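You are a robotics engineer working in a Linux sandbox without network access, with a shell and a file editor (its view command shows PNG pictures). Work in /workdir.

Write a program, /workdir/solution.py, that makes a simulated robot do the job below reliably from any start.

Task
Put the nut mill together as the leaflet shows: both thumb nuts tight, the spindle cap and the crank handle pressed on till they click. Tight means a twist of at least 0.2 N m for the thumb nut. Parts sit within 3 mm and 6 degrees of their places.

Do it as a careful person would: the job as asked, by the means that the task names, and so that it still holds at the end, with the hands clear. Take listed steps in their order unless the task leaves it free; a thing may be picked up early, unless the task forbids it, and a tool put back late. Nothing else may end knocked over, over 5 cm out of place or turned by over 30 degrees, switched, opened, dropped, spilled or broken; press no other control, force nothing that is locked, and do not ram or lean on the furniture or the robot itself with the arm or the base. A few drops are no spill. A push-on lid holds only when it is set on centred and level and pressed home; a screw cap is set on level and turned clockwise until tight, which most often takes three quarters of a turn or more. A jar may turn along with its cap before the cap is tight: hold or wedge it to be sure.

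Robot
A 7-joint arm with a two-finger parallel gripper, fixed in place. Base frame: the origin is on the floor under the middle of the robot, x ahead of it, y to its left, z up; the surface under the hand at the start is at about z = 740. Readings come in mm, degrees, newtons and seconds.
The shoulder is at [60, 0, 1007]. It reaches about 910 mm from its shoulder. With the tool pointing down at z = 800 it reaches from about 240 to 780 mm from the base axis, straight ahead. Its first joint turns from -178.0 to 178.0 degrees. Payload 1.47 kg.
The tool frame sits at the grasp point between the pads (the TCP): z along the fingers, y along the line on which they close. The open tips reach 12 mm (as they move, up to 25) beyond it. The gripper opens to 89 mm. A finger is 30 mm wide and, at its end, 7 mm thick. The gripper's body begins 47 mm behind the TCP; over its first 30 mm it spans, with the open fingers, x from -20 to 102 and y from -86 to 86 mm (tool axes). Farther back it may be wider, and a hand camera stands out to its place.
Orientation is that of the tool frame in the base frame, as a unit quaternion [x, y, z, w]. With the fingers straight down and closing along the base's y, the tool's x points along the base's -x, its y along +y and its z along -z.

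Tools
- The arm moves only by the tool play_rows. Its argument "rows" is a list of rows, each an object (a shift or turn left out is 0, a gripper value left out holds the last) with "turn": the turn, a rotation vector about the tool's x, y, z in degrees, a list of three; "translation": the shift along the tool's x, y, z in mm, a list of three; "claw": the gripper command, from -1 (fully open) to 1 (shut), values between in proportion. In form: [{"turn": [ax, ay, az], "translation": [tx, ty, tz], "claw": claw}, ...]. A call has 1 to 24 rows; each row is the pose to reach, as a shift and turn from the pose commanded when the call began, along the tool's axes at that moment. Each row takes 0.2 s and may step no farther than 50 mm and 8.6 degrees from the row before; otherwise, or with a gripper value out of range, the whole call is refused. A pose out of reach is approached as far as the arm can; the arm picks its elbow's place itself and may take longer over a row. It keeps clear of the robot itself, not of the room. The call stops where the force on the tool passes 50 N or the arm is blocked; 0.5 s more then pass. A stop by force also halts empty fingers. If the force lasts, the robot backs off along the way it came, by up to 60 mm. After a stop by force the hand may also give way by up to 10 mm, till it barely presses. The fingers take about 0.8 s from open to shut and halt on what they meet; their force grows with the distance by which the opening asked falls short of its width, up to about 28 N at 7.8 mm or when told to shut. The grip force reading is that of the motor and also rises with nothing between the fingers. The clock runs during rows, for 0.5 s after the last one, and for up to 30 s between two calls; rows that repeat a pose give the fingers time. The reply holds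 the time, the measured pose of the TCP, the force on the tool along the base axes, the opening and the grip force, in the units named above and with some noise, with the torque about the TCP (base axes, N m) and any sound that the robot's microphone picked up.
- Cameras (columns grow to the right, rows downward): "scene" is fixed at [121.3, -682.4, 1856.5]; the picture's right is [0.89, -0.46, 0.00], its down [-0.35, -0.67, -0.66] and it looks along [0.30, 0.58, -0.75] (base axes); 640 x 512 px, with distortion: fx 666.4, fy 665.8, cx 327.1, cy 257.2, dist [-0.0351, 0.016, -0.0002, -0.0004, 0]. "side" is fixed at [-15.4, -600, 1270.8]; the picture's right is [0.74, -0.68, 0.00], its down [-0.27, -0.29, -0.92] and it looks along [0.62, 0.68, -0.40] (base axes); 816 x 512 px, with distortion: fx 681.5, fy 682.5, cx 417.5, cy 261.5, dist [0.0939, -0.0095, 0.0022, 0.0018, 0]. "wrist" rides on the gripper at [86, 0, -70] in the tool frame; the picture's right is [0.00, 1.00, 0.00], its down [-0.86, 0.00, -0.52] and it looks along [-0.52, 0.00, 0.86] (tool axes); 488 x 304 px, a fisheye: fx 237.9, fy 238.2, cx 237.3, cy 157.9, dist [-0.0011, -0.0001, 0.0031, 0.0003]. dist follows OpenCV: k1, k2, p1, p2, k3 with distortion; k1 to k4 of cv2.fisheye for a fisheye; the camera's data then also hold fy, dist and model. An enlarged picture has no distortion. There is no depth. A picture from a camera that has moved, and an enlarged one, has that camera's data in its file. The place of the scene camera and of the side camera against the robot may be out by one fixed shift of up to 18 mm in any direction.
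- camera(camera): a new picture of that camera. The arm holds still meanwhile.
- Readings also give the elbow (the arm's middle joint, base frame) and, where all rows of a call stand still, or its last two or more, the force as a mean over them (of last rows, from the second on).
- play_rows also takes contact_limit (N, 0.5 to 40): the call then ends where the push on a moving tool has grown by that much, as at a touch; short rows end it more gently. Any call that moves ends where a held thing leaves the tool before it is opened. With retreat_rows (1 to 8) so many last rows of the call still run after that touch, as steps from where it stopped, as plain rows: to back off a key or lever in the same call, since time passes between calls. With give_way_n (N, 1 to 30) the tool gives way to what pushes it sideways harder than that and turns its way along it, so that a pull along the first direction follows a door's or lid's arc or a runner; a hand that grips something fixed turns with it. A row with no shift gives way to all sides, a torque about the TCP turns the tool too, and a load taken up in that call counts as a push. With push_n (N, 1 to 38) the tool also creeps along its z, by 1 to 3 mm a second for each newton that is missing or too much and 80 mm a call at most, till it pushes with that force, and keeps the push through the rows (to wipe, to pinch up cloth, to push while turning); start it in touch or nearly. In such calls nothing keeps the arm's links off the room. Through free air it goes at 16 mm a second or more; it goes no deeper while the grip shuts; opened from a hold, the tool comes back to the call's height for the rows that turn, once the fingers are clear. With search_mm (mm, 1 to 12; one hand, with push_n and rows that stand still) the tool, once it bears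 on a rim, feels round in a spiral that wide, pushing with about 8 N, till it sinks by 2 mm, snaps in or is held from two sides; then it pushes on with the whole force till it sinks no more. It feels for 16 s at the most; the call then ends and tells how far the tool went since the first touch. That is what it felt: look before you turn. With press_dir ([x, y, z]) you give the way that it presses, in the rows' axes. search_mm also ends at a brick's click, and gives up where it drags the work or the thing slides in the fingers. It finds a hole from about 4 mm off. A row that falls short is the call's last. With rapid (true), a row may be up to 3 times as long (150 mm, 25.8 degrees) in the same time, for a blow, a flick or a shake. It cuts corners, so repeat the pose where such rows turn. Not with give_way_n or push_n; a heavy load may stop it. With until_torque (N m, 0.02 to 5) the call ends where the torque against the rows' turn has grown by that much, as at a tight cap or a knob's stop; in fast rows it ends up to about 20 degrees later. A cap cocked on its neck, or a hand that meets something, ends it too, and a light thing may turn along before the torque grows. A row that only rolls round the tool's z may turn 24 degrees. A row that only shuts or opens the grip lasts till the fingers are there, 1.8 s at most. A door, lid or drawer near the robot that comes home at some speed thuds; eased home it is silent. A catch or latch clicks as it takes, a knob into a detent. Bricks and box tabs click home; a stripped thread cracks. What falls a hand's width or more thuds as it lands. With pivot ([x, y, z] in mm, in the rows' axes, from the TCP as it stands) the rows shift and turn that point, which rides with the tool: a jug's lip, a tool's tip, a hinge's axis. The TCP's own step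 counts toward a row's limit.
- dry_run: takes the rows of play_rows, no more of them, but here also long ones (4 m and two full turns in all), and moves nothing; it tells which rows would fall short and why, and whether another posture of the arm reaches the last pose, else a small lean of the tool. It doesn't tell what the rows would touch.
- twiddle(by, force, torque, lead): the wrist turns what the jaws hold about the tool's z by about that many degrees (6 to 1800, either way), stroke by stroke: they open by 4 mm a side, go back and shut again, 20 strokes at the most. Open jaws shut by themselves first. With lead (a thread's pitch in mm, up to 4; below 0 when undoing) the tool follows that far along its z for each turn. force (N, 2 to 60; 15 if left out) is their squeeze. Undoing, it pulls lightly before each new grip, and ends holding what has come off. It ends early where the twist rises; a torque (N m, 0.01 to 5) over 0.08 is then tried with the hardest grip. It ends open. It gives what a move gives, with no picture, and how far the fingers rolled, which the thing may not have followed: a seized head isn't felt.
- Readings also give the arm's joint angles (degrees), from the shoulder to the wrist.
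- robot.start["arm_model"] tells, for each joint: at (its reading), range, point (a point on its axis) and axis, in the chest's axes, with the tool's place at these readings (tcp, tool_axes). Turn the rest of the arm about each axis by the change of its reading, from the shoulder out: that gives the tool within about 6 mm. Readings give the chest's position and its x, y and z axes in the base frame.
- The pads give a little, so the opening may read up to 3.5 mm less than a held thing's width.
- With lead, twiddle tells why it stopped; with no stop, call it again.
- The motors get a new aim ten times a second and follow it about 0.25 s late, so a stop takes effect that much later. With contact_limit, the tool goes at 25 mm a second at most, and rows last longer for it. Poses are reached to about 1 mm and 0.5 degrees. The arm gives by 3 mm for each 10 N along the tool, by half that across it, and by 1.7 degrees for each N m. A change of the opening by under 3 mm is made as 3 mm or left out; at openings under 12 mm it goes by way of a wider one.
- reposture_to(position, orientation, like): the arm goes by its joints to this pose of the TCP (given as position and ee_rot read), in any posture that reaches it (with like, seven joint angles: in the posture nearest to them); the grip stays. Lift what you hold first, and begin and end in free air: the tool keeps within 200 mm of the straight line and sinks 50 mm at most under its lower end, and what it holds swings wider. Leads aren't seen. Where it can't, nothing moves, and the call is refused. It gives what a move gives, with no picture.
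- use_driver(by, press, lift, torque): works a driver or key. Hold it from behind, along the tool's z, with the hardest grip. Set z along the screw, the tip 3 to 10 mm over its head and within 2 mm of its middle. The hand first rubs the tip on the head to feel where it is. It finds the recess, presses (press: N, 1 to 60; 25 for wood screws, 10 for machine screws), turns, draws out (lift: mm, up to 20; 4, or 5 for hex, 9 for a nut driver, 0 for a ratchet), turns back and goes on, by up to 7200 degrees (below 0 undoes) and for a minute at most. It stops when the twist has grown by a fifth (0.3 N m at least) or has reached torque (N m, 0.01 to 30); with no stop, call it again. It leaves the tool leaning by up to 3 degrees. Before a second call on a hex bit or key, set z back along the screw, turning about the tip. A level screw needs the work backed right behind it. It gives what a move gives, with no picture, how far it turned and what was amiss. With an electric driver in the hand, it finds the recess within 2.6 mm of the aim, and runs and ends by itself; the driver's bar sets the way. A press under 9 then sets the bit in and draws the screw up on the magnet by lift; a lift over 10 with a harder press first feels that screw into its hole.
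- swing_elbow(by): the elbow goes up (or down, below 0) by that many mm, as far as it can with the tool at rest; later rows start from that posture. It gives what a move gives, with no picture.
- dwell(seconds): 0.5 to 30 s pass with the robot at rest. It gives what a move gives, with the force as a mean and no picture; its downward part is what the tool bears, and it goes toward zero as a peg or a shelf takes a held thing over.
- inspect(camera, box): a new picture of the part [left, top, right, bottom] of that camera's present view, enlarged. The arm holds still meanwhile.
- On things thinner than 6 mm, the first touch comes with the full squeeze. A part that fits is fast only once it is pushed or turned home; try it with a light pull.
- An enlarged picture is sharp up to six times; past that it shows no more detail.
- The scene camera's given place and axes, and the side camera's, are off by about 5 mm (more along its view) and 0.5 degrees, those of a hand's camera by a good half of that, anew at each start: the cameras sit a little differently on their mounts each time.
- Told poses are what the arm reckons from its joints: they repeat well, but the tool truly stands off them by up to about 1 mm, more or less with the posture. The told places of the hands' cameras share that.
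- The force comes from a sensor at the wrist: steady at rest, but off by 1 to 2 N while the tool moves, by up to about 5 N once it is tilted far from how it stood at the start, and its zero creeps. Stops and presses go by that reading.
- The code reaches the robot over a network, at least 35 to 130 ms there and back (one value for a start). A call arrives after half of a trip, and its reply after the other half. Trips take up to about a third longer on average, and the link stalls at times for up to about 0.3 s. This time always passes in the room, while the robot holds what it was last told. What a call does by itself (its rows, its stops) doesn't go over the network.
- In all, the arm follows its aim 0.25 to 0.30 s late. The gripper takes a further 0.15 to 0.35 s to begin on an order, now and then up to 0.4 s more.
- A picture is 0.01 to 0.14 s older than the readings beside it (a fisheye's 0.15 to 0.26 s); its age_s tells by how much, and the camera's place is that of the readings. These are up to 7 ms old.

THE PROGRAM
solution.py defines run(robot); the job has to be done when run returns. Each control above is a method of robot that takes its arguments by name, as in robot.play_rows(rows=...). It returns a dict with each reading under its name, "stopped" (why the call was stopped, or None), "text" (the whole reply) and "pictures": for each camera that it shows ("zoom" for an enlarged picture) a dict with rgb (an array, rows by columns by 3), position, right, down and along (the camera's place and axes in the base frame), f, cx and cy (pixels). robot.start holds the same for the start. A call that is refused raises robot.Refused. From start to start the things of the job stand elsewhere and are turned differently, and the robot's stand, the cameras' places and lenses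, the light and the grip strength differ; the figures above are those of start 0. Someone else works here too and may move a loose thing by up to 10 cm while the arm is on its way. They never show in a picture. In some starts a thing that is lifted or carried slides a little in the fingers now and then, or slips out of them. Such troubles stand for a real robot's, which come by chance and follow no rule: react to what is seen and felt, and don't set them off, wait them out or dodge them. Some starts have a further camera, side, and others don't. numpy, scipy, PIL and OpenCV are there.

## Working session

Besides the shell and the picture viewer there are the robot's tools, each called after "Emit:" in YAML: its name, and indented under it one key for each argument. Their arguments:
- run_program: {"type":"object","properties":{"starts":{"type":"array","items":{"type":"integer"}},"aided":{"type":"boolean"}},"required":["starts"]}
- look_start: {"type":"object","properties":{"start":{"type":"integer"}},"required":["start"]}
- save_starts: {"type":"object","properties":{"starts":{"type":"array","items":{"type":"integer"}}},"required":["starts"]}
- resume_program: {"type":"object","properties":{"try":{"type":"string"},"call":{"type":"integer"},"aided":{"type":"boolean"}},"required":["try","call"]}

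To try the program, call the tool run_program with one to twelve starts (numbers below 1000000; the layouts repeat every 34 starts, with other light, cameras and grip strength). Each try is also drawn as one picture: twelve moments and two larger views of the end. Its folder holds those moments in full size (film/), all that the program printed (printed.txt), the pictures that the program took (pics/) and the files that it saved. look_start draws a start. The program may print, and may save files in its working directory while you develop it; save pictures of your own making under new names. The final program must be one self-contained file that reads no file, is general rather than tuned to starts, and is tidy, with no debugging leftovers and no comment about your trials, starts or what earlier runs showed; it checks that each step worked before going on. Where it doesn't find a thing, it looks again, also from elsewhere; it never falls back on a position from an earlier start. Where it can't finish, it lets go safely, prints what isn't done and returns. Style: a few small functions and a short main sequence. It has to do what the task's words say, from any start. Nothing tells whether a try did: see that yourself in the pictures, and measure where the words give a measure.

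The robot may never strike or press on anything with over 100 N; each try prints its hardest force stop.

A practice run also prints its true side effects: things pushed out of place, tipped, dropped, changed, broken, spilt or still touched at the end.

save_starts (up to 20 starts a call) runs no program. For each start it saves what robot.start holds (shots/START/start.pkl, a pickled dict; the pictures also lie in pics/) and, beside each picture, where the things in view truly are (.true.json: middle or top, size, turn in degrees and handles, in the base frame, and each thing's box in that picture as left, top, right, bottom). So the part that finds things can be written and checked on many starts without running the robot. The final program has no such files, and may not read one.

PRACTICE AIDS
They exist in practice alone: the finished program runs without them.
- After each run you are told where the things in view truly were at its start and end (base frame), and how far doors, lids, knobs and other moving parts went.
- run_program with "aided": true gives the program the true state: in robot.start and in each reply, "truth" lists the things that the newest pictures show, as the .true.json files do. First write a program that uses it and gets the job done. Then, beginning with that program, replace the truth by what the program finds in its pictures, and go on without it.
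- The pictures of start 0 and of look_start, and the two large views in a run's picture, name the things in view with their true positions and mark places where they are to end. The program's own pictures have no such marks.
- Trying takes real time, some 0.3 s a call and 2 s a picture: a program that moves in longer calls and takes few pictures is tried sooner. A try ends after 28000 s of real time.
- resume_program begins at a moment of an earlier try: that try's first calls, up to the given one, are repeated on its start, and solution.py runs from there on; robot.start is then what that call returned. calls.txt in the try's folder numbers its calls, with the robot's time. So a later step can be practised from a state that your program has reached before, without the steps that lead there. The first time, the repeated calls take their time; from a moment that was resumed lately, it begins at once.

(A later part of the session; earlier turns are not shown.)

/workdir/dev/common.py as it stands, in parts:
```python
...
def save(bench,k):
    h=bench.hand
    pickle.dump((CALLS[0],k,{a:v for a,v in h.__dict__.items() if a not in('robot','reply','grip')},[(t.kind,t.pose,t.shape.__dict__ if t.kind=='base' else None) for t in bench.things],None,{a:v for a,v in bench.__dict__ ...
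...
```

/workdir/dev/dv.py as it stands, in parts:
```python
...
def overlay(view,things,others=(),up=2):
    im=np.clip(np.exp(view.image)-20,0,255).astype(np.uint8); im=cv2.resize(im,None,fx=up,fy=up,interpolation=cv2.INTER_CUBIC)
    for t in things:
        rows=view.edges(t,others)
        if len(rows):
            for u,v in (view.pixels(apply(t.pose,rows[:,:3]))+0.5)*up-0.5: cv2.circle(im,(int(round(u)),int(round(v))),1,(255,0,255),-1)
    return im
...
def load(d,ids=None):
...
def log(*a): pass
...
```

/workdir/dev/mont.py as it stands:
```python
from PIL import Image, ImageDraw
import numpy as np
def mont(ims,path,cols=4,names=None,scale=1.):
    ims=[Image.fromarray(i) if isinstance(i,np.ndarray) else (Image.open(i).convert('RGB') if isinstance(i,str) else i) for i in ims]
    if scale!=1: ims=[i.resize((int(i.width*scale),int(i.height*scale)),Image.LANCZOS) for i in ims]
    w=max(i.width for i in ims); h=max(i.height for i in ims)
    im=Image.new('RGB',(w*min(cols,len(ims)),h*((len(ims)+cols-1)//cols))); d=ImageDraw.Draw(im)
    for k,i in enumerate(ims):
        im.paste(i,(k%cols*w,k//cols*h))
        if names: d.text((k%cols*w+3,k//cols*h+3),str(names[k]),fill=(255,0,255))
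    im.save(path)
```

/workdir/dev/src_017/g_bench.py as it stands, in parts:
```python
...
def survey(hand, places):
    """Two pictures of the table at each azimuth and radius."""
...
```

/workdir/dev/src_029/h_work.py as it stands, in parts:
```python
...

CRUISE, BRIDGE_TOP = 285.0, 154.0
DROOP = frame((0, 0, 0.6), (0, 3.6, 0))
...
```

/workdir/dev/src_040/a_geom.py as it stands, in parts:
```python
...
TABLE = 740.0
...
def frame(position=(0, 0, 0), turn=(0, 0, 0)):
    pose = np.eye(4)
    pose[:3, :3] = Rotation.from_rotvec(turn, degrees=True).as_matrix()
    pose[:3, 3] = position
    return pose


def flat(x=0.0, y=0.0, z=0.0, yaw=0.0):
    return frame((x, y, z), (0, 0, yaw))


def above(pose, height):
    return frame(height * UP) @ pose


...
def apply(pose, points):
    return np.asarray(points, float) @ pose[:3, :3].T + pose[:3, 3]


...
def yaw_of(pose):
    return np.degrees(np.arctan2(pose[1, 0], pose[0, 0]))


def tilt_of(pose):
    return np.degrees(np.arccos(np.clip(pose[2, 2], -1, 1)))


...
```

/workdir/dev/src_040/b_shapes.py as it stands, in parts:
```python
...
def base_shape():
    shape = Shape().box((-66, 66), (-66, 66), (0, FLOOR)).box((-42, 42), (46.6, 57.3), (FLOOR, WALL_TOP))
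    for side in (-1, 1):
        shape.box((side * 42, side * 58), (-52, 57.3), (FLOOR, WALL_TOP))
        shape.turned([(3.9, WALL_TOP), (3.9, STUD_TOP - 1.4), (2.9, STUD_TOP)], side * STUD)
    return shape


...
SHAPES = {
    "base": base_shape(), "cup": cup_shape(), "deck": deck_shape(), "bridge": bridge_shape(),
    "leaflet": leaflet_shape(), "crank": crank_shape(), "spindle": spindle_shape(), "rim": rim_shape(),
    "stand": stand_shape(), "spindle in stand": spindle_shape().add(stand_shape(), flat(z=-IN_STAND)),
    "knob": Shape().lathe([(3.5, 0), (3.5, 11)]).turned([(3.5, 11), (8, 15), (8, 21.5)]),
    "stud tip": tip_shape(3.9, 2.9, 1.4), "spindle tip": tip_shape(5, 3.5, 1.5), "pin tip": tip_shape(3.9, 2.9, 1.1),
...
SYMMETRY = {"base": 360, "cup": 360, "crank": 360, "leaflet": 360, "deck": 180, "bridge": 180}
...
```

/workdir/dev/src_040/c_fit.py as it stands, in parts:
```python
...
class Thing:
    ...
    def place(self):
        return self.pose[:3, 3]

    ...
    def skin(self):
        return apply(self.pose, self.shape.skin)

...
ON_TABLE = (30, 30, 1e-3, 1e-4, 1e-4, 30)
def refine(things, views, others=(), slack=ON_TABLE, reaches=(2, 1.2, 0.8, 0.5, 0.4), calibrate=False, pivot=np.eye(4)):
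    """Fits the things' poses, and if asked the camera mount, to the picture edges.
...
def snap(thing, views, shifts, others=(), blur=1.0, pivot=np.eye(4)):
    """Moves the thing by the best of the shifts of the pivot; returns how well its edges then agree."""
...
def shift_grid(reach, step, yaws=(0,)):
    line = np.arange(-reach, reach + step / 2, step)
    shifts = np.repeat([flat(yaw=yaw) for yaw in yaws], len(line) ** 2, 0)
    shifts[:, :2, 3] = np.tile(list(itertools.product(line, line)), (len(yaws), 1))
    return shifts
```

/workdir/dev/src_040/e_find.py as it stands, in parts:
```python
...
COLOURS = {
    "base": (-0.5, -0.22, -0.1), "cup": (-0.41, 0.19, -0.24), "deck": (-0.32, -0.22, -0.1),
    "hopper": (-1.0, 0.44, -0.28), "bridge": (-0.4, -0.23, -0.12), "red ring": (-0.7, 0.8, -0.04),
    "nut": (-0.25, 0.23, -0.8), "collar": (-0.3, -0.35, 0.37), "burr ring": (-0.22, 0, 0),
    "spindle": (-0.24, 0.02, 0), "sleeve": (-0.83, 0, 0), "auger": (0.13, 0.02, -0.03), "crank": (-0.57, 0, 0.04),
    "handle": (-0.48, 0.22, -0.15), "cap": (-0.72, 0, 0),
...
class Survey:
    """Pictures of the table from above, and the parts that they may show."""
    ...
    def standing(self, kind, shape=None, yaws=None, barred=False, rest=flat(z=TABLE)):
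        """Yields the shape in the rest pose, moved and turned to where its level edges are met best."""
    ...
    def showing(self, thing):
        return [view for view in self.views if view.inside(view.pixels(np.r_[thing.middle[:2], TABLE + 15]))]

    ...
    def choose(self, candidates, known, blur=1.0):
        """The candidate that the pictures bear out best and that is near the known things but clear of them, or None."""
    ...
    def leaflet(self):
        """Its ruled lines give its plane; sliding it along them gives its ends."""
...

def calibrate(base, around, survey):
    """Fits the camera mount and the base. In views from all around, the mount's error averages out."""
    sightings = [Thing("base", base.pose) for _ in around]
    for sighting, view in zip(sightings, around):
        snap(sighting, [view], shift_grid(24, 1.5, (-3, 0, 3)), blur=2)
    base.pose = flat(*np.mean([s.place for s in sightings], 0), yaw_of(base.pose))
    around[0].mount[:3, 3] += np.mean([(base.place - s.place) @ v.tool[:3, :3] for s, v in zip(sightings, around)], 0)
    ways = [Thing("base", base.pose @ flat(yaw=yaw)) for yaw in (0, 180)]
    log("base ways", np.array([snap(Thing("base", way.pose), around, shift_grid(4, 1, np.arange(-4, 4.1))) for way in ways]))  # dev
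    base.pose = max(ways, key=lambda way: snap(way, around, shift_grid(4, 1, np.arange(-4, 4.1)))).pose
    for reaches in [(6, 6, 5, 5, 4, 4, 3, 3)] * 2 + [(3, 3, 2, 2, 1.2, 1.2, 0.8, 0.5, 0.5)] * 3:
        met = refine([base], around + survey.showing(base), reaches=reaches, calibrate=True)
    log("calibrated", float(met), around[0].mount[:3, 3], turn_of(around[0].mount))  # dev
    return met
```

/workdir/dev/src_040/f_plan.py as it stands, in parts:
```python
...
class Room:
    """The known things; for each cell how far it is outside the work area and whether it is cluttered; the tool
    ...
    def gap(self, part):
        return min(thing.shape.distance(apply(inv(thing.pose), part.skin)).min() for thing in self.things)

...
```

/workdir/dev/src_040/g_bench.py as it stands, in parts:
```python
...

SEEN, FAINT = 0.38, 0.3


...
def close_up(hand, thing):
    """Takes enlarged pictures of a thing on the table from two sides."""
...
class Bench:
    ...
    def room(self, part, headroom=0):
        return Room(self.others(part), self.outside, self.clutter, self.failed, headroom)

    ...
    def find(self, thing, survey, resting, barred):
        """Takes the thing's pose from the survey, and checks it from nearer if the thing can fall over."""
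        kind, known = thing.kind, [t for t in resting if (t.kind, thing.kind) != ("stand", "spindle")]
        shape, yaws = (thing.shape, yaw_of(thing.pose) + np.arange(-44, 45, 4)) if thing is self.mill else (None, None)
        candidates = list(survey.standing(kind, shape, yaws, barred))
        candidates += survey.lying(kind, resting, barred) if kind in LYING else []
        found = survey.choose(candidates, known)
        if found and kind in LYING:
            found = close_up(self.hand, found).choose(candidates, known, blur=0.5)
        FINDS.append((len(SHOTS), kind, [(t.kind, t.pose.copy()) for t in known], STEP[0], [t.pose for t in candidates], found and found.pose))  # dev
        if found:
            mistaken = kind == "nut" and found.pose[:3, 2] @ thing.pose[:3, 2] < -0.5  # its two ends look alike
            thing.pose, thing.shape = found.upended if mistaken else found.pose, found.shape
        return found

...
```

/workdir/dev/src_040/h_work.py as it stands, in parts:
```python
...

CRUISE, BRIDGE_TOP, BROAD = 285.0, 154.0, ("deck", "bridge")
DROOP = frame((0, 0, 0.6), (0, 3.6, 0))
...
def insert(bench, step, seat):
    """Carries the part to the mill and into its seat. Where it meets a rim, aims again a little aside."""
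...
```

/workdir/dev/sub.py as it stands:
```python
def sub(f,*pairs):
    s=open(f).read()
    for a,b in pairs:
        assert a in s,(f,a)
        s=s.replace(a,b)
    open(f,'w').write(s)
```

View /workdir/runs/041_start237/film.png

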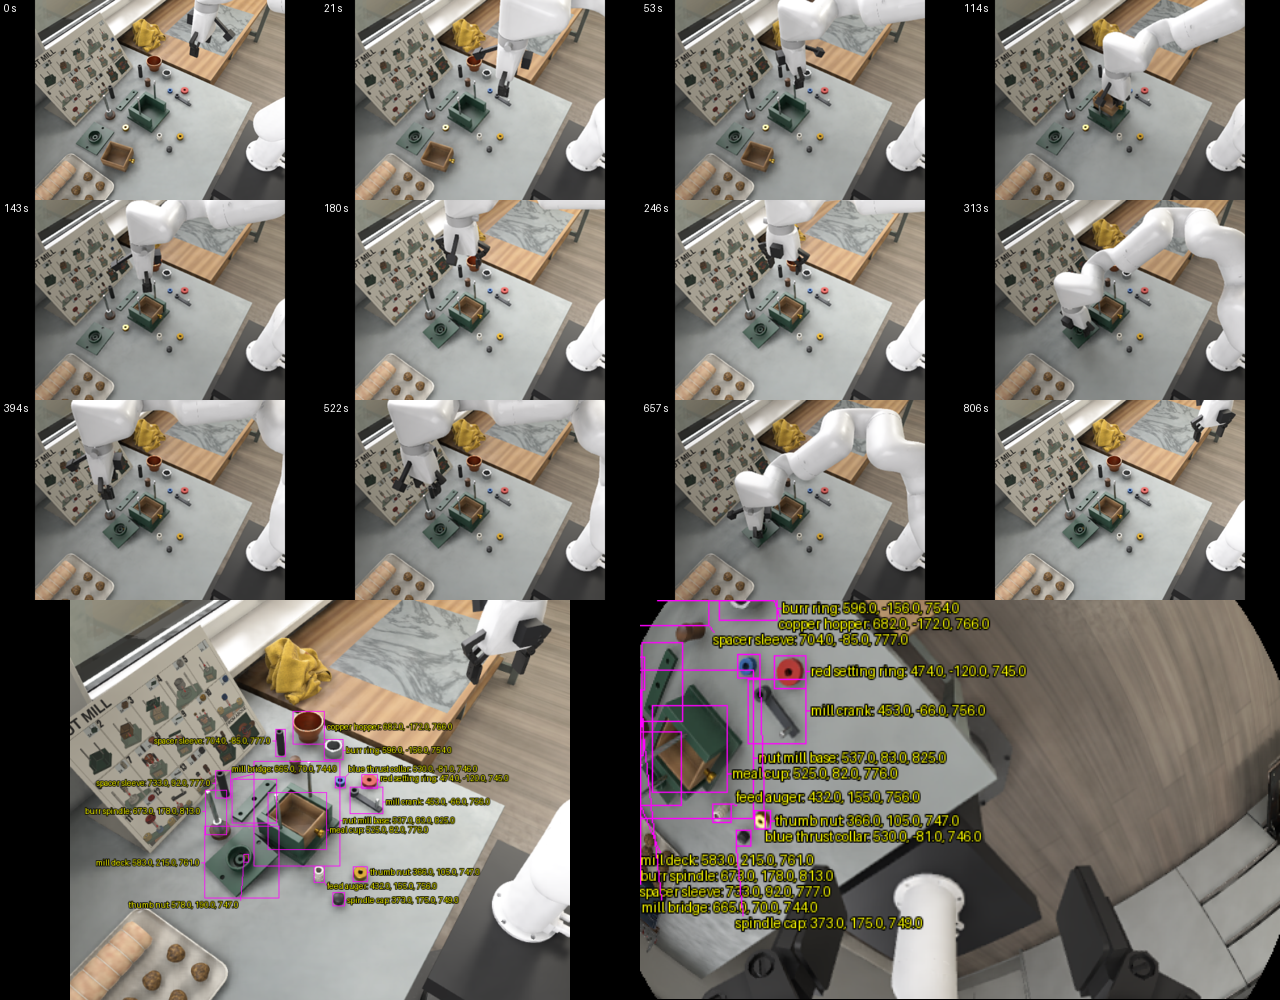

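```bash
cd /workdir; cat src/d_hand.py; sed -n 140,290p src/f_plan.py
```

```text
# ---------------------------------------------------------------- the arm

SHOTS = []  # dev
class Mishap(Exception):
    """Something did not go as planned."""


def require(fact, otherwise):
    if not fact:
        raise Mishap(otherwise)


class Hand:
    """Moves the tool to poses in the base frame and takes pictures with the wrist camera."""

    def __init__(self, robot):
        self.robot, self.load, self.held, self.clicked = robot, None, None, False
        self.read(robot.start)
        self.aim = self.pose
        self.lens = robot.start["pictures"]["wrist"]
        self.mount = inv(self.pose) @ camera_pose(self.lens)

    def read(self, reply):
        self.reply = reply
        self.pose = frame(reply["position"], Rotation.from_quat(reply["ee_rot"]).as_rotvec(degrees=True))
        self.opening, self.joints = reply["gripper_width"], reply["joint angles"]
        self.force = np.array(reply.get("mean force", reply["contact_force"]))
        self.clicked |= "snap" in reply["text"]
        if self.load:
            self.load.pose = self.pose @ self.held
        if extra(self): log("      >", [x[:150] for x in extra(self)], self.force, self.opening)  # dev
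        return reply["stopped"]

    def do(self, control, **arguments):
        try:
            return self.read(getattr(self.robot, control)(**arguments))
        except self.robot.Refused as refusal:
            raise Mishap(f"the robot refuses: {refusal}") from None

    def follow(self, poses, opening=None, **options):
        """Plays the poses as rows; returns why the arm stopped, if it did."""
        for first in range(0, len(poses), 24):
            steps = inv(self.aim) @ np.array(poses[first:first + 24])
            rows = [{"translation": s[:3, 3].tolist(), "turn": turn_of(s).tolist()} for s in steps]
            if opening is not None:
                rows[0]["claw"] = float(np.clip(1 - opening / 44.5, -1, 1))
            stopped = self.do("play_rows", rows=rows, **options)
            self.aim = self.pose if stopped else self.aim @ steps[-1]
            if self.load and (self.opening < self.least or "left the tool" in str(stopped)):
                self.load = None
                raise Mishap("the part has slipped out of the fingers")
            if stopped:
                return stopped
        return None

    def travel(self, poses, opening=None):
        """A move through free air that ends at rest."""
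        stopped = self.follow(poses + poses[-1:] * 2, opening)
        require(not stopped, stopped)
        if norm(self.pose[:3, 3] - self.aim[:3, 3]) > 8:
            self.aim = self.pose
            raise Mishap("the arm does not get there")

    def line(self, goal, step=30, opening=None):
        self.travel(straight(self.aim, goal, step), opening)

    def rise(self, height):
        """Goes up until the TCP is that high over the table, gently at first."""
        total = TABLE + height - self.aim[2, 3]
        if total > 1:
            heights = [h for h in (6, 14, 24, 38) if h < total] + list(np.arange(total, 38, -30)[::-1])
            self.travel([raised(self.aim, h) for h in heights or [total]])

    def swing(self, goal, opening=None):
        """Goes round the arm's column, and keeps the wrist off the end of its travel."""
        start, end = polar(self.aim), polar(goal)
        start[3] += 360 * round((-self.joints[6] - start[3]) / 360)
        change = abs(end - start)
        n = int(max(np.hypot(norm(change[1:3]), np.radians(change[0]) * max(start[1], end[1])) / 40,
                    norm([abs((end - start)[[0, 3]].sum()), change[4]]) / 7.5)) + 1
        way = [raised(hand_pose(apply(flat(yaw=azimuth), (radius, 0, z)), azimuth + roll, lean), 0)
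               for azimuth, radius, z, roll, lean in np.linspace(start, end, n + 1)[1:-1]]
        self.travel([pose for leg in zip([self.aim] + way, way + [goal]) for pose in straight(*leg, 45)], opening)

    def feel(self, goal, step, limit):
        """Goes straight towards the goal; tells whether something stopped the tool."""
        stopped = self.follow(straight(self.aim, goal, step), contact_limit=limit)
        self.follow([self.aim] * 2)
        log("      feel", bool(stopped), "left", (self.pose - goal)[:3, 3], "f", self.force, self.opening)  # dev
        return bool(stopped)

    def meets(self, goal, step, limit):
        """Like feel, but a touch counts only if it is felt again on going on slowly."""
        return self.feel(goal, step, limit) and self.feel(goal, 1, limit)

    def grasp(self, thing, grip):
        """Shuts the fingers, which centres the thing between them."""
        self.follow([self.aim], 0)
        log("   grasped", self.opening, self.force)  # dev
        require(abs(self.opening - grip.width) < 3, f"the {thing.kind} is not in the fingers")
        held = inv(self.pose) @ thing.pose
        self.load, self.held, self.least = thing, frame((0, -(held @ grip.tool)[1, 3], 0)) @ held, grip.width / 2
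        self.clicked, self.taken_from, self.grip = False, thing.pose, grip
        self.pads = flat(*apply(grip.tool, (0, 0, tip_reach(grip.width) - 6)), bearing(grip.tool[:3, 1]) + 90)

    def release(self):
        self.load = None
        self.follow([self.aim], open_for(self.opening))

    def wipe(self, shift, force):
        """Presses straight down with that force, keeps pressing while the tool goes that far, and lifts off."""
        for way, rows in ((0 * shift, 8), (shift, 20)):
            poses = [frame(way * (k + 1) / rows) @ self.aim for k in range(rows)]
            self.follow(poses + poses[-1:] * 2, push_n=force, press_dir=(-self.aim[2, :3]).tolist())
            log("      wipe", self.pose[:3, 3], self.force)  # dev
        self.follow([above(self.aim, 40)] * 4)
        self.aim = self.pose

    def twiddle(self, **how):
        """Turns the load, which stays where it is; returns why the turning stopped, if it did."""
        self.load = None
        stopped = self.do("twiddle", **how)
        self.aim = self.pose
        return stopped

    def bring(self, pose):
        """The tool pose that puts the load at that pose."""
        return pose @ inv(self.held)

    def untwist(self, goal):
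        """Takes the goal pose in the arm's plain posture, elbow up."""
        azimuth, _, _, roll, _ = polar(goal)
        self.do("reposture_to", position=goal[:3, 3].tolist(), like=[azimuth, -5, 0, 105, 0, 70, -roll],
                orientation=Rotation.from_matrix(goal[:3, :3]).as_quat().tolist())
        self.aim = goal

    def twisted(self):
        """Whether the elbow has drifted out of the plane between shoulder and tool."""
        return abs(apply(flat(yaw=-bearing(self.pose[:3, 3])), self.reply["elbow"])[1]) > 45 or abs(self.joints[2]) > 60

    def picture(self, box):
        picture = self.robot.inspect(camera="wrist", box=[int(v) for v in box])["pictures"]["zoom"]
        SHOTS.append((self.pose, self.opening))  # dev
        return View(picture, self.pose, self.mount, self.opening)

    def look(self, thing, margin):
        """An enlarged picture of the thing and margin mm around it."""
        local = apply(inv(self.pose @ self.mount), thing.skin)
        off_axis = norm(local[:, :2]) + 1e-9
        pixels = local[:, :2] * (np.arctan2(off_axis, local[:, 2]) / off_axis * self.lens["f"])[:, None]
        pixels += self.lens["cx"], self.lens["cy"]
        pad = max(margin * self.lens["f"] / norm(local).min(), 12)
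        size = np.array(self.lens["rgb"].shape[1::-1])
        return self.picture([*np.clip(pixels.min(0) - pad, 0, size - 40), *np.clip(pixels.max(0) + pad, 40, size)])


def straight(start, goal, step=30):
    shift, turn = goal[:3, 3] - start[:3, 3], turn_of(inv(start) @ goal)
    n = int(max(norm(shift) / step, norm(turn) / 8)) + 1
    return [frame(shift * k / n) @ start @ frame(turn=turn * k / n) for k in range(1, n + 1)]


def polar(pose):
    """Azimuth, radius, height, roll against the arm's plane and lean of a tool pose."""
    azimuth, heading = bearing(pose[:3, 3]), bearing(pose[:3, 1]) + 90
    return np.array([azimuth, norm(pose[:2, 3]), pose[2, 3], wrap(heading - azimuth), np.degrees(np.arcsin(pose[2, 0]))])


    def cost(self, tool, opening, headroom=0):
        """How awkward it is to bring the tool there; infinite where it cannot go."""
        (roll, lean), far = polar(tool)[3:], max(stretch(tool), stretch(above(tool, headroom)))
        body = gripper_shape(opening).skin
        body = apply(tool, body[body[:, 2] < -45])
        cluttered = abs(lean) > 32 and at_cells(self.clutter, body)[body[:, 2] < TABLE + 70].any()
        if (far > 0 or crowding(tool) > 0 or abs(roll) > 162 - abs(lean) / 4 or tilt_of(tool) < 119
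                or body[:, 2].min() < TABLE + 8 or cluttered):
            return np.inf
        room = self.clearance(tool, opening)
        strain = abs(roll) / 180 + max(0, far + 15) / 10 + max(0, -lean) / 20
        repeats = sum(norm((tool - old)[:3, 3]) < 15 and norm(turn_of(inv(old) @ tool)) < 25 for old in self.failed)
        return np.inf if room < 1 else strain + 20 / room + 8 * repeats

    def free(self):
        """For every other cell, how far it is from the nearest thing or the edge of the work area."""
        free = 18 - self.outside[::2, ::2]
        for thing, height in itertools.product(self.things, (3, 45)):
            points = plane(height, CELLS[::2, ::2]).reshape(-1, 3)
            free = np.minimum(free, thing.shape.distance(apply(inv(thing.pose), points)).reshape(free.shape))
        return free.astype(np.float32)

    def including(self, part):
        return Room(self.things + [part], self.outside, self.clutter, self.failed)

    def gap(self, part):
        return min(thing.shape.distance(apply(inv(thing.pose), part.skin)).min() for thing in self.things)

    def slides(self, part, distances):
        """Yields the part slid that far where its way is free, each time with the room that it passes through."""
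        for distance, heading in itertools.product(distances, range(0, 360, 15)):
            shift = apply(flat(yaw=heading), (distance, 0, 0))
            stages = [frame(k * shift) for k in np.linspace(0, 1, 6)]
            way = [Thing(part.kind, stage @ part.pose) for stage in stages]
            before, after = (at_cells(self.outside, way[k].skin).max() for k in (0, -1))
            if min(map(self.gap, way[1:])) > min(self.gap(part), 4) and after < max(before, 18):
                passing = [Thing(t.kind, inv(stage) @ t.pose, t.shape) for t in self.things for stage in stages]
                yield way[-1], Room(passing, self.outside, self.clutter, self.failed)

    def places(self, kind, rest):
        """Free poses for a part in the rest pose: the roomiest for each way it may be turned, then the next best."""
        cells, rounds = CELLS[::2, ::2], [[] for _ in range(8)]
        for yaw in range(0, 360, 30):
            part = Thing(kind, flat(yaw=yaw) @ rest)
            outline = ((part.skin - part.middle)[:, :2] / (2 * CELL) + 20).round().astype(np.int32)
            free = cv2.erode(self.free, cv2.fillConvexPoly(np.zeros((41, 41), np.uint8), cv2.convexHull(outline), 1))
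            worth = worth_of(free, cells)
            for places in rounds:
                spot = np.unravel_index(np.where(free > 6, worth, -np.inf).argmax(), free.shape)
                if free[spot] > 6:
                    places.append(flat(*cells[spot] - part.middle[:2]) @ part.pose)
                free[norm(cells - cells[spot]) < 60] = 0
        return rounds


def plan_grip(part, goals, room, grips=None):
    """The best grip that suits both where the part is and one of the goal poses, or None."""
    best = Grip(40, None, None, None)
    for handicap, width, tools in grips or (side_grips(part, flat(z=TABLE)) if part.lying else top_grips(HOLDS[part.kind])):
        if handicap + 1 > best.cost:
            continue
        costs = [handicap + room.cost(part.pose @ tool, open_for(width)) for tool in tools]
        for k in np.argsort(costs)[:None if part.oriented else 1]:
            for goal in goals if costs[k] + 0.6 < best.cost else ():
                cost = costs[k] + room.cost(goal @ tools[k], open_for(width), room.headroom)
                if cost < best.cost:
                    best = Grip(cost, width, tools[k], goal)
    return best if best.width else None


def turns_of(kind, pose):
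    """The poses in which an upright part sits the same."""
    return [pose @ flat(yaw=yaw) for yaw in range(0, 360, SYMMETRY.get(kind, 15))]


def plan_move(part, rest, room, good):
    """A grip that puts the part into the rest pose at a free place that is good, or None."""
    holds = []
    for handicap, width, tools in side_grips(part, rest) if part.lying else top_grips(HOLDS[part.kind]):
        spins = [np.eye(4)] if part.oriented else turns_of(part.kind, np.eye(4))
        for tool in tools if part.oriented else tools[:1]:
            costs = [handicap + room.cost(part.pose @ spin @ tool, open_for(width)) for spin in spins]
            if min(costs) < 40:
                holds.append((min(costs), width, tool, spins[np.argmin(costs)]))
    holds = sorted(holds, key=lambda hold: hold[0])[:8]
    for places in room.places(part.kind, rest) if holds else ():
        grips = [min((Grip(cost + room.cost(place @ tool, open_for(width)), width, spin @ tool, place @ inv(spin))
                      for cost, width, tool, spin in holds), key=lambda grip: grip.cost) for place in places]
        for grip, place in sorted(zip(grips, places), key=lambda option: option[0].cost):
            if grip.cost < 40 and good(Thing(part.kind, place)):
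                return grip
    return None


def plan_righting(part, seats, room):
    """The next grip on the part's way from its head to its side, its foot and its seat; or None."""
    if part.kind == "cup" and part.lying and part.pose[2, 1] > -0.7:
        return plan_move(part, ON_ITS_BACK, room, bool)
    if tilt_of(part.pose) > 135:
        return plan_move(part, on_side(part.shape.skin[:, 0].max()), room, bool)
    if part.kind == "spindle":
        return plan_grip(part, seats, room)
    return plan_move(part, flat(z=TABLE), room, lambda moved: plan_grip(moved, seats, room, top_grips(HOLDS[part.kind], (0,))))


def plan_drag(part, slides):
    """A grip, too weak to lift the part, for one of the slides, if possible an early one; or None."""
    best = None
    for rank, (moved, room) in enumerate(slides):
        if best and best.cost < 12 + rank / 2:
            break
        grip = plan_grip(part, [part.pose], room.including(part), top_grips(DRAG_HOLDS[part.kind]))
        if grip and (not best or grip.cost + rank / 3 < best.cost):
            best = grip._replace(cost=grip.cost + rank / 3, goal=moved.pose)
    return best


def plan_rake(part, slides, room):
    """Like plan_drag, for shut fingers that bear on a low part from above."""
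    top = [(*part.middle[:2], part.skin[:, 2].max())] if part.lying else apply(part.pose, RAKE_SPOTS.get(part.kind, np.zeros((0, 3))))
    tools = [above(hand_pose(spot, heading, lean), 2) @ frame((15, 0, -tip_reach(0)))
             for spot in top for heading in range(0, 360, 15) for lean in LEANS[1:]]
    tools = sorted(tools, key=lambda tool: room.cost(tool, 0) + polar(tool)[4] / 8)[:8]
    for moved, passing in slides if tools else ():
        for tool in tools:
            if (cost := passing.cost(tool, 0) + room.cost(moved.pose @ inv(part.pose) @ tool, 0)) < 30:
                return Grip(cost, 0, inv(part.pose) @ tool, moved.pose)
    return None


def plan_slide(part, seats, room):
    """A grip that slides the part to where it can be taken, or else to where it is easier to get at; or None."""
    def worth(thing):
        return worth_of(room.gap(thing), thing.middle[:2])

    def suits(slide):
        return not part.lying and plan_grip(slide[0], seats, room, top_grips(HOLDS[part.kind], LEANS[:2]))

    slides = sorted(room.slides(part, range(25, 101, 15)), key=lambda slide: -worth(slide[0]))
    better = [slide for slide in slides if worth(slide[0]) > worth(part) + 2]
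    return (part.kind in DRAG_HOLDS and plan_drag(part, filter(suits, slides))
            or plan_rake(part, itertools.chain(filter(suits, slides), better), room))
```

```bash
cd /workdir; cp solution.py dev/release_041.py; ls runs/041_start238/film | tail -4; python3 - <<'EOF'
from PIL import Image, ImageDraw
import glob,json,numpy as np
ims=[]
for n in range(238,249):
    im=Image.open(f'runs/041_start{n}/film.png').convert('RGB').crop((640,600,1280,1000)).resize((480,300))
    ImageDraw.Draw(im).text((4,4),str(n),fill=(255,0,0)); ims.append(im)
print(sorted(glob.glob('runs/041_start238/film/*')))
EOF
grep -c . runs/041_start237/calls.txt; awk '{print $1,$2,$4}' runs/041_start237/calls.txt | sed -n 60,175p | tr '\n' ';'
```

```text
08_534s.png
09_913s.png
10_1071s.png
11_1245s.png
['runs/041_start238/film/00_0s.png', 'runs/041_start238/film/01_33s.png', 'runs/041_start238/film/02_63s.png', 'runs/041_start238/film/03_131s.png', 'runs/041_start238/film/04_168s.png', 'runs/041_start238/film/05_247s.png', 'runs/041_start238/film/06_309s.png', 'runs/041_start238/film/07_430s.png', 'runs/041_start238/film/08_534s.png', 'runs/041_start238/film/09_913s.png', 'runs/041_start238/film/10_1071s.png', 'runs/041_start238/film/11_1245s.png']
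552
60 63.9 inspect;61 96.1 play_rows;62 96.2 inspect;63 98.8 play_rows;64 98.8 inspect;65 100.1 play_rows;66 101.9 play_rows;67 102.9 play_rows;68 102.9 inspect;69 104.4 play_rows;70 107.4 play_rows;71 109.6 play_rows;72 109.7 inspect;73 109.8 inspect;74 112.2 play_rows;75 112.2 inspect;76 112.6 inspect;77 113.8 play_rows;78 117.6 play_rows;79 118.6 play_rows;80 121.4 play_rows;81 122.4 play_rows;82 124.6 play_rows;83 125.6 play_rows;84 126.6 play_rows;85 127.6 play_rows;86 128.8 play_rows;87 130.0 play_rows;88 131.0 play_rows;89 132.4 play_rows;90 133.8 play_rows;91 135.6 play_rows;92 135.6 inspect;93 138.5 play_rows;94 141.4 play_rows;95 143.0 play_rows;96 143.1 inspect;97 145.7 play_rows;98 148.0 play_rows;99 148.1 inspect;100 151.0 play_rows;101 151.0 inspect;102 152.4 play_rows;103 154.1 play_rows;104 155.1 play_rows;105 155.2 inspect;106 157.0 play_rows;107 160.1 play_rows;108 161.6 play_rows;109 163.2 play_rows;110 165.2 play_rows;111 165.3 inspect;112 170.2 play_rows;113 170.2 inspect;114 175.7 play_rows;115 177.3 play_rows;116 177.3 inspect;117 179.6 play_rows;118 183.4 play_rows;119 183.5 inspect;120 183.5 inspect;121 184.9 play_rows;122 185.0 inspect;123 185.1 inspect;124 187.1 play_rows;125 187.1 inspect;126 187.2 inspect;127 188.6 play_rows;128 188.6 inspect;129 188.7 inspect;130 201.0 play_rows;131 202.6 play_rows;132 202.7 inspect;133 205.2 play_rows;134 207.0 play_rows;135 207.0 inspect;136 209.9 play_rows;137 210.0 inspect;138 211.3 play_rows;139 213.2 play_rows;140 214.1 play_rows;141 216.1 play_rows;142 217.1 play_rows;143 218.3 play_rows;144 221.5 play_rows;145 223.1 play_rows;146 225.7 play_rows;147 225.7 inspect;148 225.8 inspect;149 227.2 play_rows;150 227.2 inspect;151 227.3 inspect;152 229.3 play_rows;153 229.4 inspect;154 229.4 inspect;155 230.8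 play_rows;156 230.9 inspect;157 231.0 inspect;158 245.5 play_rows;159 247.1 play_rows;160 247.2 inspect;161 249.7 play_rows;162 255.0 play_rows;163 255.8 play_rows;164 255.9 inspect;165 258.7 play_rows;166 258.8 inspect;167 260.1 play_rows;168 261.9 play_rows;169 262.9 play_rows;170 264.8 play_rows;171 265.8 play_rows;172 267.2 play_rows;173 270.4 play_rows;174 272.0 play_rows;175 275.4 play_rows;
```

Emit:
save_starts:
  starts: [237]

```text
shots/237: start.pkl, pics/000_scene.true.json, pics/000_wrist.true.json, pics/000_side.true.json
```

```bash
cd /workdir; cat > dev/t_ends.py <<'EOF'
import sys,glob,json,numpy as np,cv2
from PIL import Image, ImageDraw
# the last wrist close-up of each try (the check of the handle) and the last film frame
ims=[]
for d in sorted(glob.glob(f'runs/{sys.argv[1]}_start*')):
    z=sorted(glob.glob(d+'/pics/*zoom.png'))[-1]
    f=sorted(glob.glob(d+'/film/*.png'))[-1]
    im=Image.open(f).convert('RGB')
    a=np.array(im).astype(int); m=((a[...,0]>150)&(a[...,0]>2.2*a[...,1])&(a[...,0]>2.2*a[...,2])).astype(np.float32)
    g=((a[...,1]>a[...,0]+18)&(a[...,1]>a[...,2]+5)).astype(np.float32)
    s=cv2.GaussianBlur(g,(0,0),14)*(0.002+cv2.GaussianBlur(m,(0,0),25)); y,x=np.unravel_index(s.argmax(),s.shape)
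    c=im.crop((x-80,y-95,x+80,y+65)).resize((320,320),Image.LANCZOS); ImageDraw.Draw(c).text((4,4),d.split('start')[1],fill=(255,0,0)); ims.append(np.array(c))
while len(ims)%4: ims.append(ims[0]*0)
Image.fromarray(np.vstack([np.hstack(ims[i:i+4]) for i in range(0,len(ims),4)])).save('/tmp/ends.png')
EOF
python3 dev/t_ends.py 041
cat > dev/t_prop.py <<'EOF'
from dv import *
import time,dv
d='runs/041_start237'
n,told,mount,V=load(d,range(0,100))
sv=Survey(V[:32]); base=sv.choose(sv.standing('base',base_shape()),[]); print(calibrate(base,V[32:36],sv))
sv=Survey(V[:32]); T=[base]+sv.leaflet()
for kind in list(COLOURS)[1:]:
    for _ in range(2 if kind in('nut','sleeve') else 1): T.append(sv.choose(sv.standing(kind),T))
refine([t for t in T if t.kind!='leaflet'],V[:36],T,reaches=(1.5,1,.7,.5),calibrate=True)
calls=[int(l.split()[0]) for l in open(d+'/calls.txt') if 'inspect' in l]
print([(k,c) for k,c in enumerate(calls) if 105<c<170])
pickle.dump((mount,[(t.kind,t.pose) for t in T]),open('/tmp/p237.pkl','wb'))
for t in T: print(t.kind,t.place.round(1),round(yaw_of(t.pose)))
EOF
time python3 dev/t_prop.py
```

```text
0.7998844
[(48, 111), (49, 113), (50, 116), (51, 119), (52, 120), (53, 122), (54, 123), (55, 125), (56, 126), (57, 128), (58, 129), (59, 132), (60, 135), (61, 137), (62, 147), (63, 148), (64, 150), (65, 151), (66, 153), (67, 154), (68, 156), (69, 157), (70, 160), (71, 164), (72, 166)]
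base [537.6  80.7 740. ] -92
leaflet [765.6  89.  740. ] -88
cup [514.9 309.2 740. ] -75
deck [651.3 291.1 740. ] 95
hopper [ 682.5 -173.6  740. ] 0
bridge [665.7  67.8 740. ] 91
red ring [ 474.7 -121.8  740. ] 0
nut [576.3 189.5 740. ] 0
nut [367.  103.2 740. ] 0
collar [530.6 -82.6 740. ] 0
burr ring [ 596.9 -157.4  740. ] 0
spindle [673.7 175.9 747. ] 0
sleeve [704.9 -87.3 740. ] 0
sleeve [734.   89.9 740. ] 0
auger [433.3 152.8 740. ] 0
crank [485.7 -71.6 740. ] 173
handle [641.4 -59.1 740. ] 0
cap [374.  173.5 740. ] 0
real	0m51.576s
user	0m59.425s
sys	0m1.106s
```

View /tmp/ends.png

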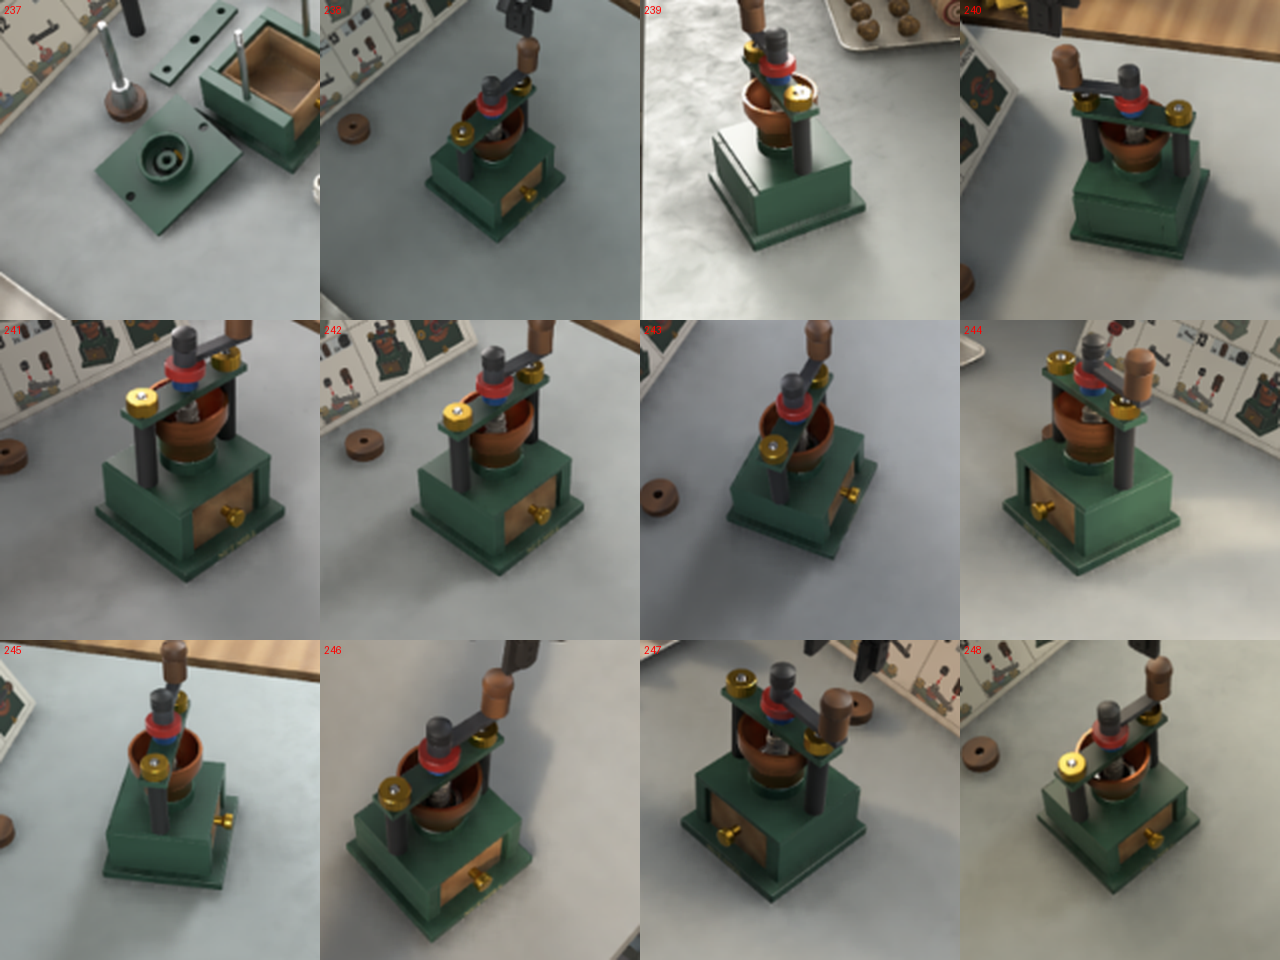

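```bash
cd /workdir; cat > dev/t_edit.py <<'EOF'
import sys; sys.path.insert(0,'dev')
from sub import sub
sub('src/e_find.py',
("""def calibrate(base, around, survey):""",
'''def turn_to_slope(thing, views, others):
    """A part that has fallen on another one lies tilted. It is taken as level unless a tilt fits clearly better."""
    def tilted(heading, tilt):
        trial = Thing(thing.kind, thing.pose @ frame(turn=apply(flat(yaw=heading), (tilt, 0, 0))))
        trial.pose = above(trial.pose, TABLE - trial.skin[:, 2].min())
        return snap(trial, views, shift_grid(15, 2.5, (-4, 0, 4)), others, 2.5, trial.level), trial

    def fitted(trial, slack):
        refine([trial], views, others, slack, (5, 4, 3, 3, 2, 2, 1.2, 0.8, 0.5))
        return snap(trial, views, np.eye(4)[None], others, 0.7), trial.pose

    trials = sorted(itertools.starmap(tilted, itertools.product(range(0, 360, 45), (8, 16, 26))), key=lambda entry: -entry[0])
    score, pose = max((fitted(trial, (10,) * 6) for _, trial in trials[:4]), key=lambda entry: entry[0])
    level = fitted(Thing(thing.kind, thing.pose), ON_TABLE)
    log("slope", thing.kind, float(level[0]), float(score), float(tilt_of(pose)), pose[:3, 3], pose[:3, 2])  # dev
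    if score > level[0] + 0.08:
        thing.pose = pose


def calibrate(base, around, survey):'''))
sub('src/g_bench.py',
("SEEN, FAINT = 0.38, 0.3\n",'SEEN, FAINT, BROAD = 0.38, 0.3, ("deck", "bridge")\n'),
("""        kind, known = thing.kind, [t for t in resting if (t.kind, thing.kind) != ("stand", "spindle")]
""","""        kind = thing.kind
        known = [t for t in resting if (kind, t.kind) != ("spindle", "stand") and (kind not in BROAD or t.shape.top > 30)]
"""),
("""        FINDS.append(""","""        if found and thing is not self.mill and kind in SYMMETRY and not found.lying and self.room(thing).gap(found) < 3:
            turn_to_slope(found, survey.showing(found) + close_up(self.hand, found).views, known)
        FINDS.append("""))
sub('src/h_work.py',('CRUISE, BRIDGE_TOP, BROAD = 285.0, 154.0, ("deck", "bridge")','CRUISE, BRIDGE_TOP = 285.0, 154.0'))
EOF
python3 dev/t_edit.py
cat > dev/t_prop2.py <<'EOF'
from dv import *
import time,dv
dv.log=lambda *a: print(*a)
d='runs/041_start237'
n,told,mount,V=load(d,range(0,100))
m,ts=pickle.load(open('/tmp/p237.pkl','rb')); mount[:]=m
T=[Thing(k,p,SHAPES['spindle in stand'] if k=='spindle' else None) for k,p in ts if k!='cup']
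deck=next(t for t in T if t.kind=='deck'); rest=[t for t in T if t is not deck]; known=[t for t in rest if t.shape.top>30]
for ids in (range(51,59),range(62,70)):
    sv=Survey([V[k] for k in ids]); f=sv.choose(sv.standing('deck'),known)
    print('gap',Room(rest,None,None).gap(f)); t0=time.time()
    turn_to_slope(f,sv.showing(f),known); print(time.time()-t0,f.skin[:,2].min(),f.middle)
ims=[overlay(V[k],[f],known,1) for k in (59,60,61)]
Image.fromarray(np.hstack([cv2.resize(i,(int(i.shape[1]*400/i.shape[0]),400)) for i in ims])).save('/tmp/a.png')
# level parts must stay level
sv=Survey(V[:32]); T=[Thing(k,p,SHAPES['spindle in stand'] if k=='spindle' else None) for k,p in ts]
for t in T:
    if t.kind in('deck','bridge','cup','crank'): turn_to_slope(t,sv.showing(t),[o for o in T if o is not t])
EOF
python3 dev/t_prop2.py; cat dev/m_lay.py
```

```text
find deck | 0.58 0.01 [583. 214.] up | 0.38 0.00 [581. 222.] up | 0.36 0.01 [585. 202.] up | 0.20 0.27 [630. 448.] up
gap -5.500012311338082
slope deck 0.587717522058419 0.7415798574722743 10.838213490032173 [582.21 210.82 749.9 ] [0.05 0.18 0.98]
2.933112621307373 738.6359317112586 [582.35 211.37 757.04]
find deck | 0.62 0.00 [583. 213.] up | 0.36 0.00 [584. 204.] up | 0.11 0.31 [631. 448.] up | 0.06 0.25 [631. 438.] up
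gap -5.500012311036471
slope deck 0.605620599451322 0.7463548937745648 10.676058507611792 [582.67 210.81 749.17] [0.04 0.18 0.98]
3.0359294414520264 738.2702126314827 [582.79 211.35 756.46]
slope cup 0.7330254961899911 0.7315964903704344 1.779193102371542 [516.32 309.35 739.73] [-0.03 -0.    1.  ]
slope deck 0.7369220048003108 0.7365162245474439 0.6066410572935196 [651.31 290.97 739.95] [ 0.01 -0.01  1.  ]
slope bridge 0.8245930830636644 0.8247210250501572 1.1206175084532102 [665.59  67.79 740.07] [0.02 0.   1.  ]
slope crank 0.6008319560011387 0.6053713177923431 0.2785892345468548 [485.76 -71.47 739.81] [-0. -0.  1.]
RESUME=None
BASES={0: (516, 129), 1: (438, 68), 2: (596, 113), 3: (530, 110), 4: (530, 60), 5: (533, 9), 6: (593, 10), 7: (574, 91), 8: (564, -27), 9: (577, 153), 10: (527, 128), 11: (574, 161), 12: (564, 126), 13: (520, 136), 14: (598, 68), 15: (610, 61), 16: (527, -4)}
PLAN={1:[0],4:[0,1],6:[0,2],9:[0,1],7:[0,2],10:[0]}
class Fallen(Thing):
    lying=True
def put(bench,part,rest,rng):
    room=bench.room(part)
    g=plan_move(Fallen(part.kind,part.pose),rest,room,lambda m:rng.random()<0.15) or plan_move(Fallen(part.kind,part.pose),rest,room,bool)
    if not g: return False
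    take(bench,part,g); set_down(bench,g.goal); bench.hand.rise(CRUISE)
    log('LAY',part.kind,part.middle,tilt_of(part.pose),part.pose[2,:3],versus(bench.hand,part,True))
    bench.search(part); log('FOUND',part.kind,tilt_of(part.pose),part.middle,part.pose[2,:3],versus(bench.hand,part,True))
    return True
def run(robot):
    AIDED[0]='truth' in robot.start
    robot=Counted(robot)
    try:
        bench,first=restore(robot,RESUME) if RESUME else (Bench(Hand(robot)),0)
        rng=np.random.default_rng(int(bench.mill.place[0])); hand=bench.hand
        RESTS=PLAN[min(PLAN,key=lambda n:norm(bench.mill.place[:2]-BASES[n]))]
        part=bench.part('cup'); save(bench,0)
        try:
            for k in RESTS:
                bench.relax_arm()
                if not put(bench,part,LYING['cup'][k],rng): log('NOLAY',k); break
        except Mishap as m:
            log('MISHAP',m,versus(hand,part,True)); back_off(bench); bench.search(part)
        save(bench,1)
        fit(bench,STEPS[0])
        log('DONE')
    except Mishap as m: log('FAILED',m,versus(hand,part,True))
    finally: pickle.dump((SHOTS,MEAS),open('meas.pkl','wb')); pickle.dump(FINDS,open('finds.pkl','wb'))
```

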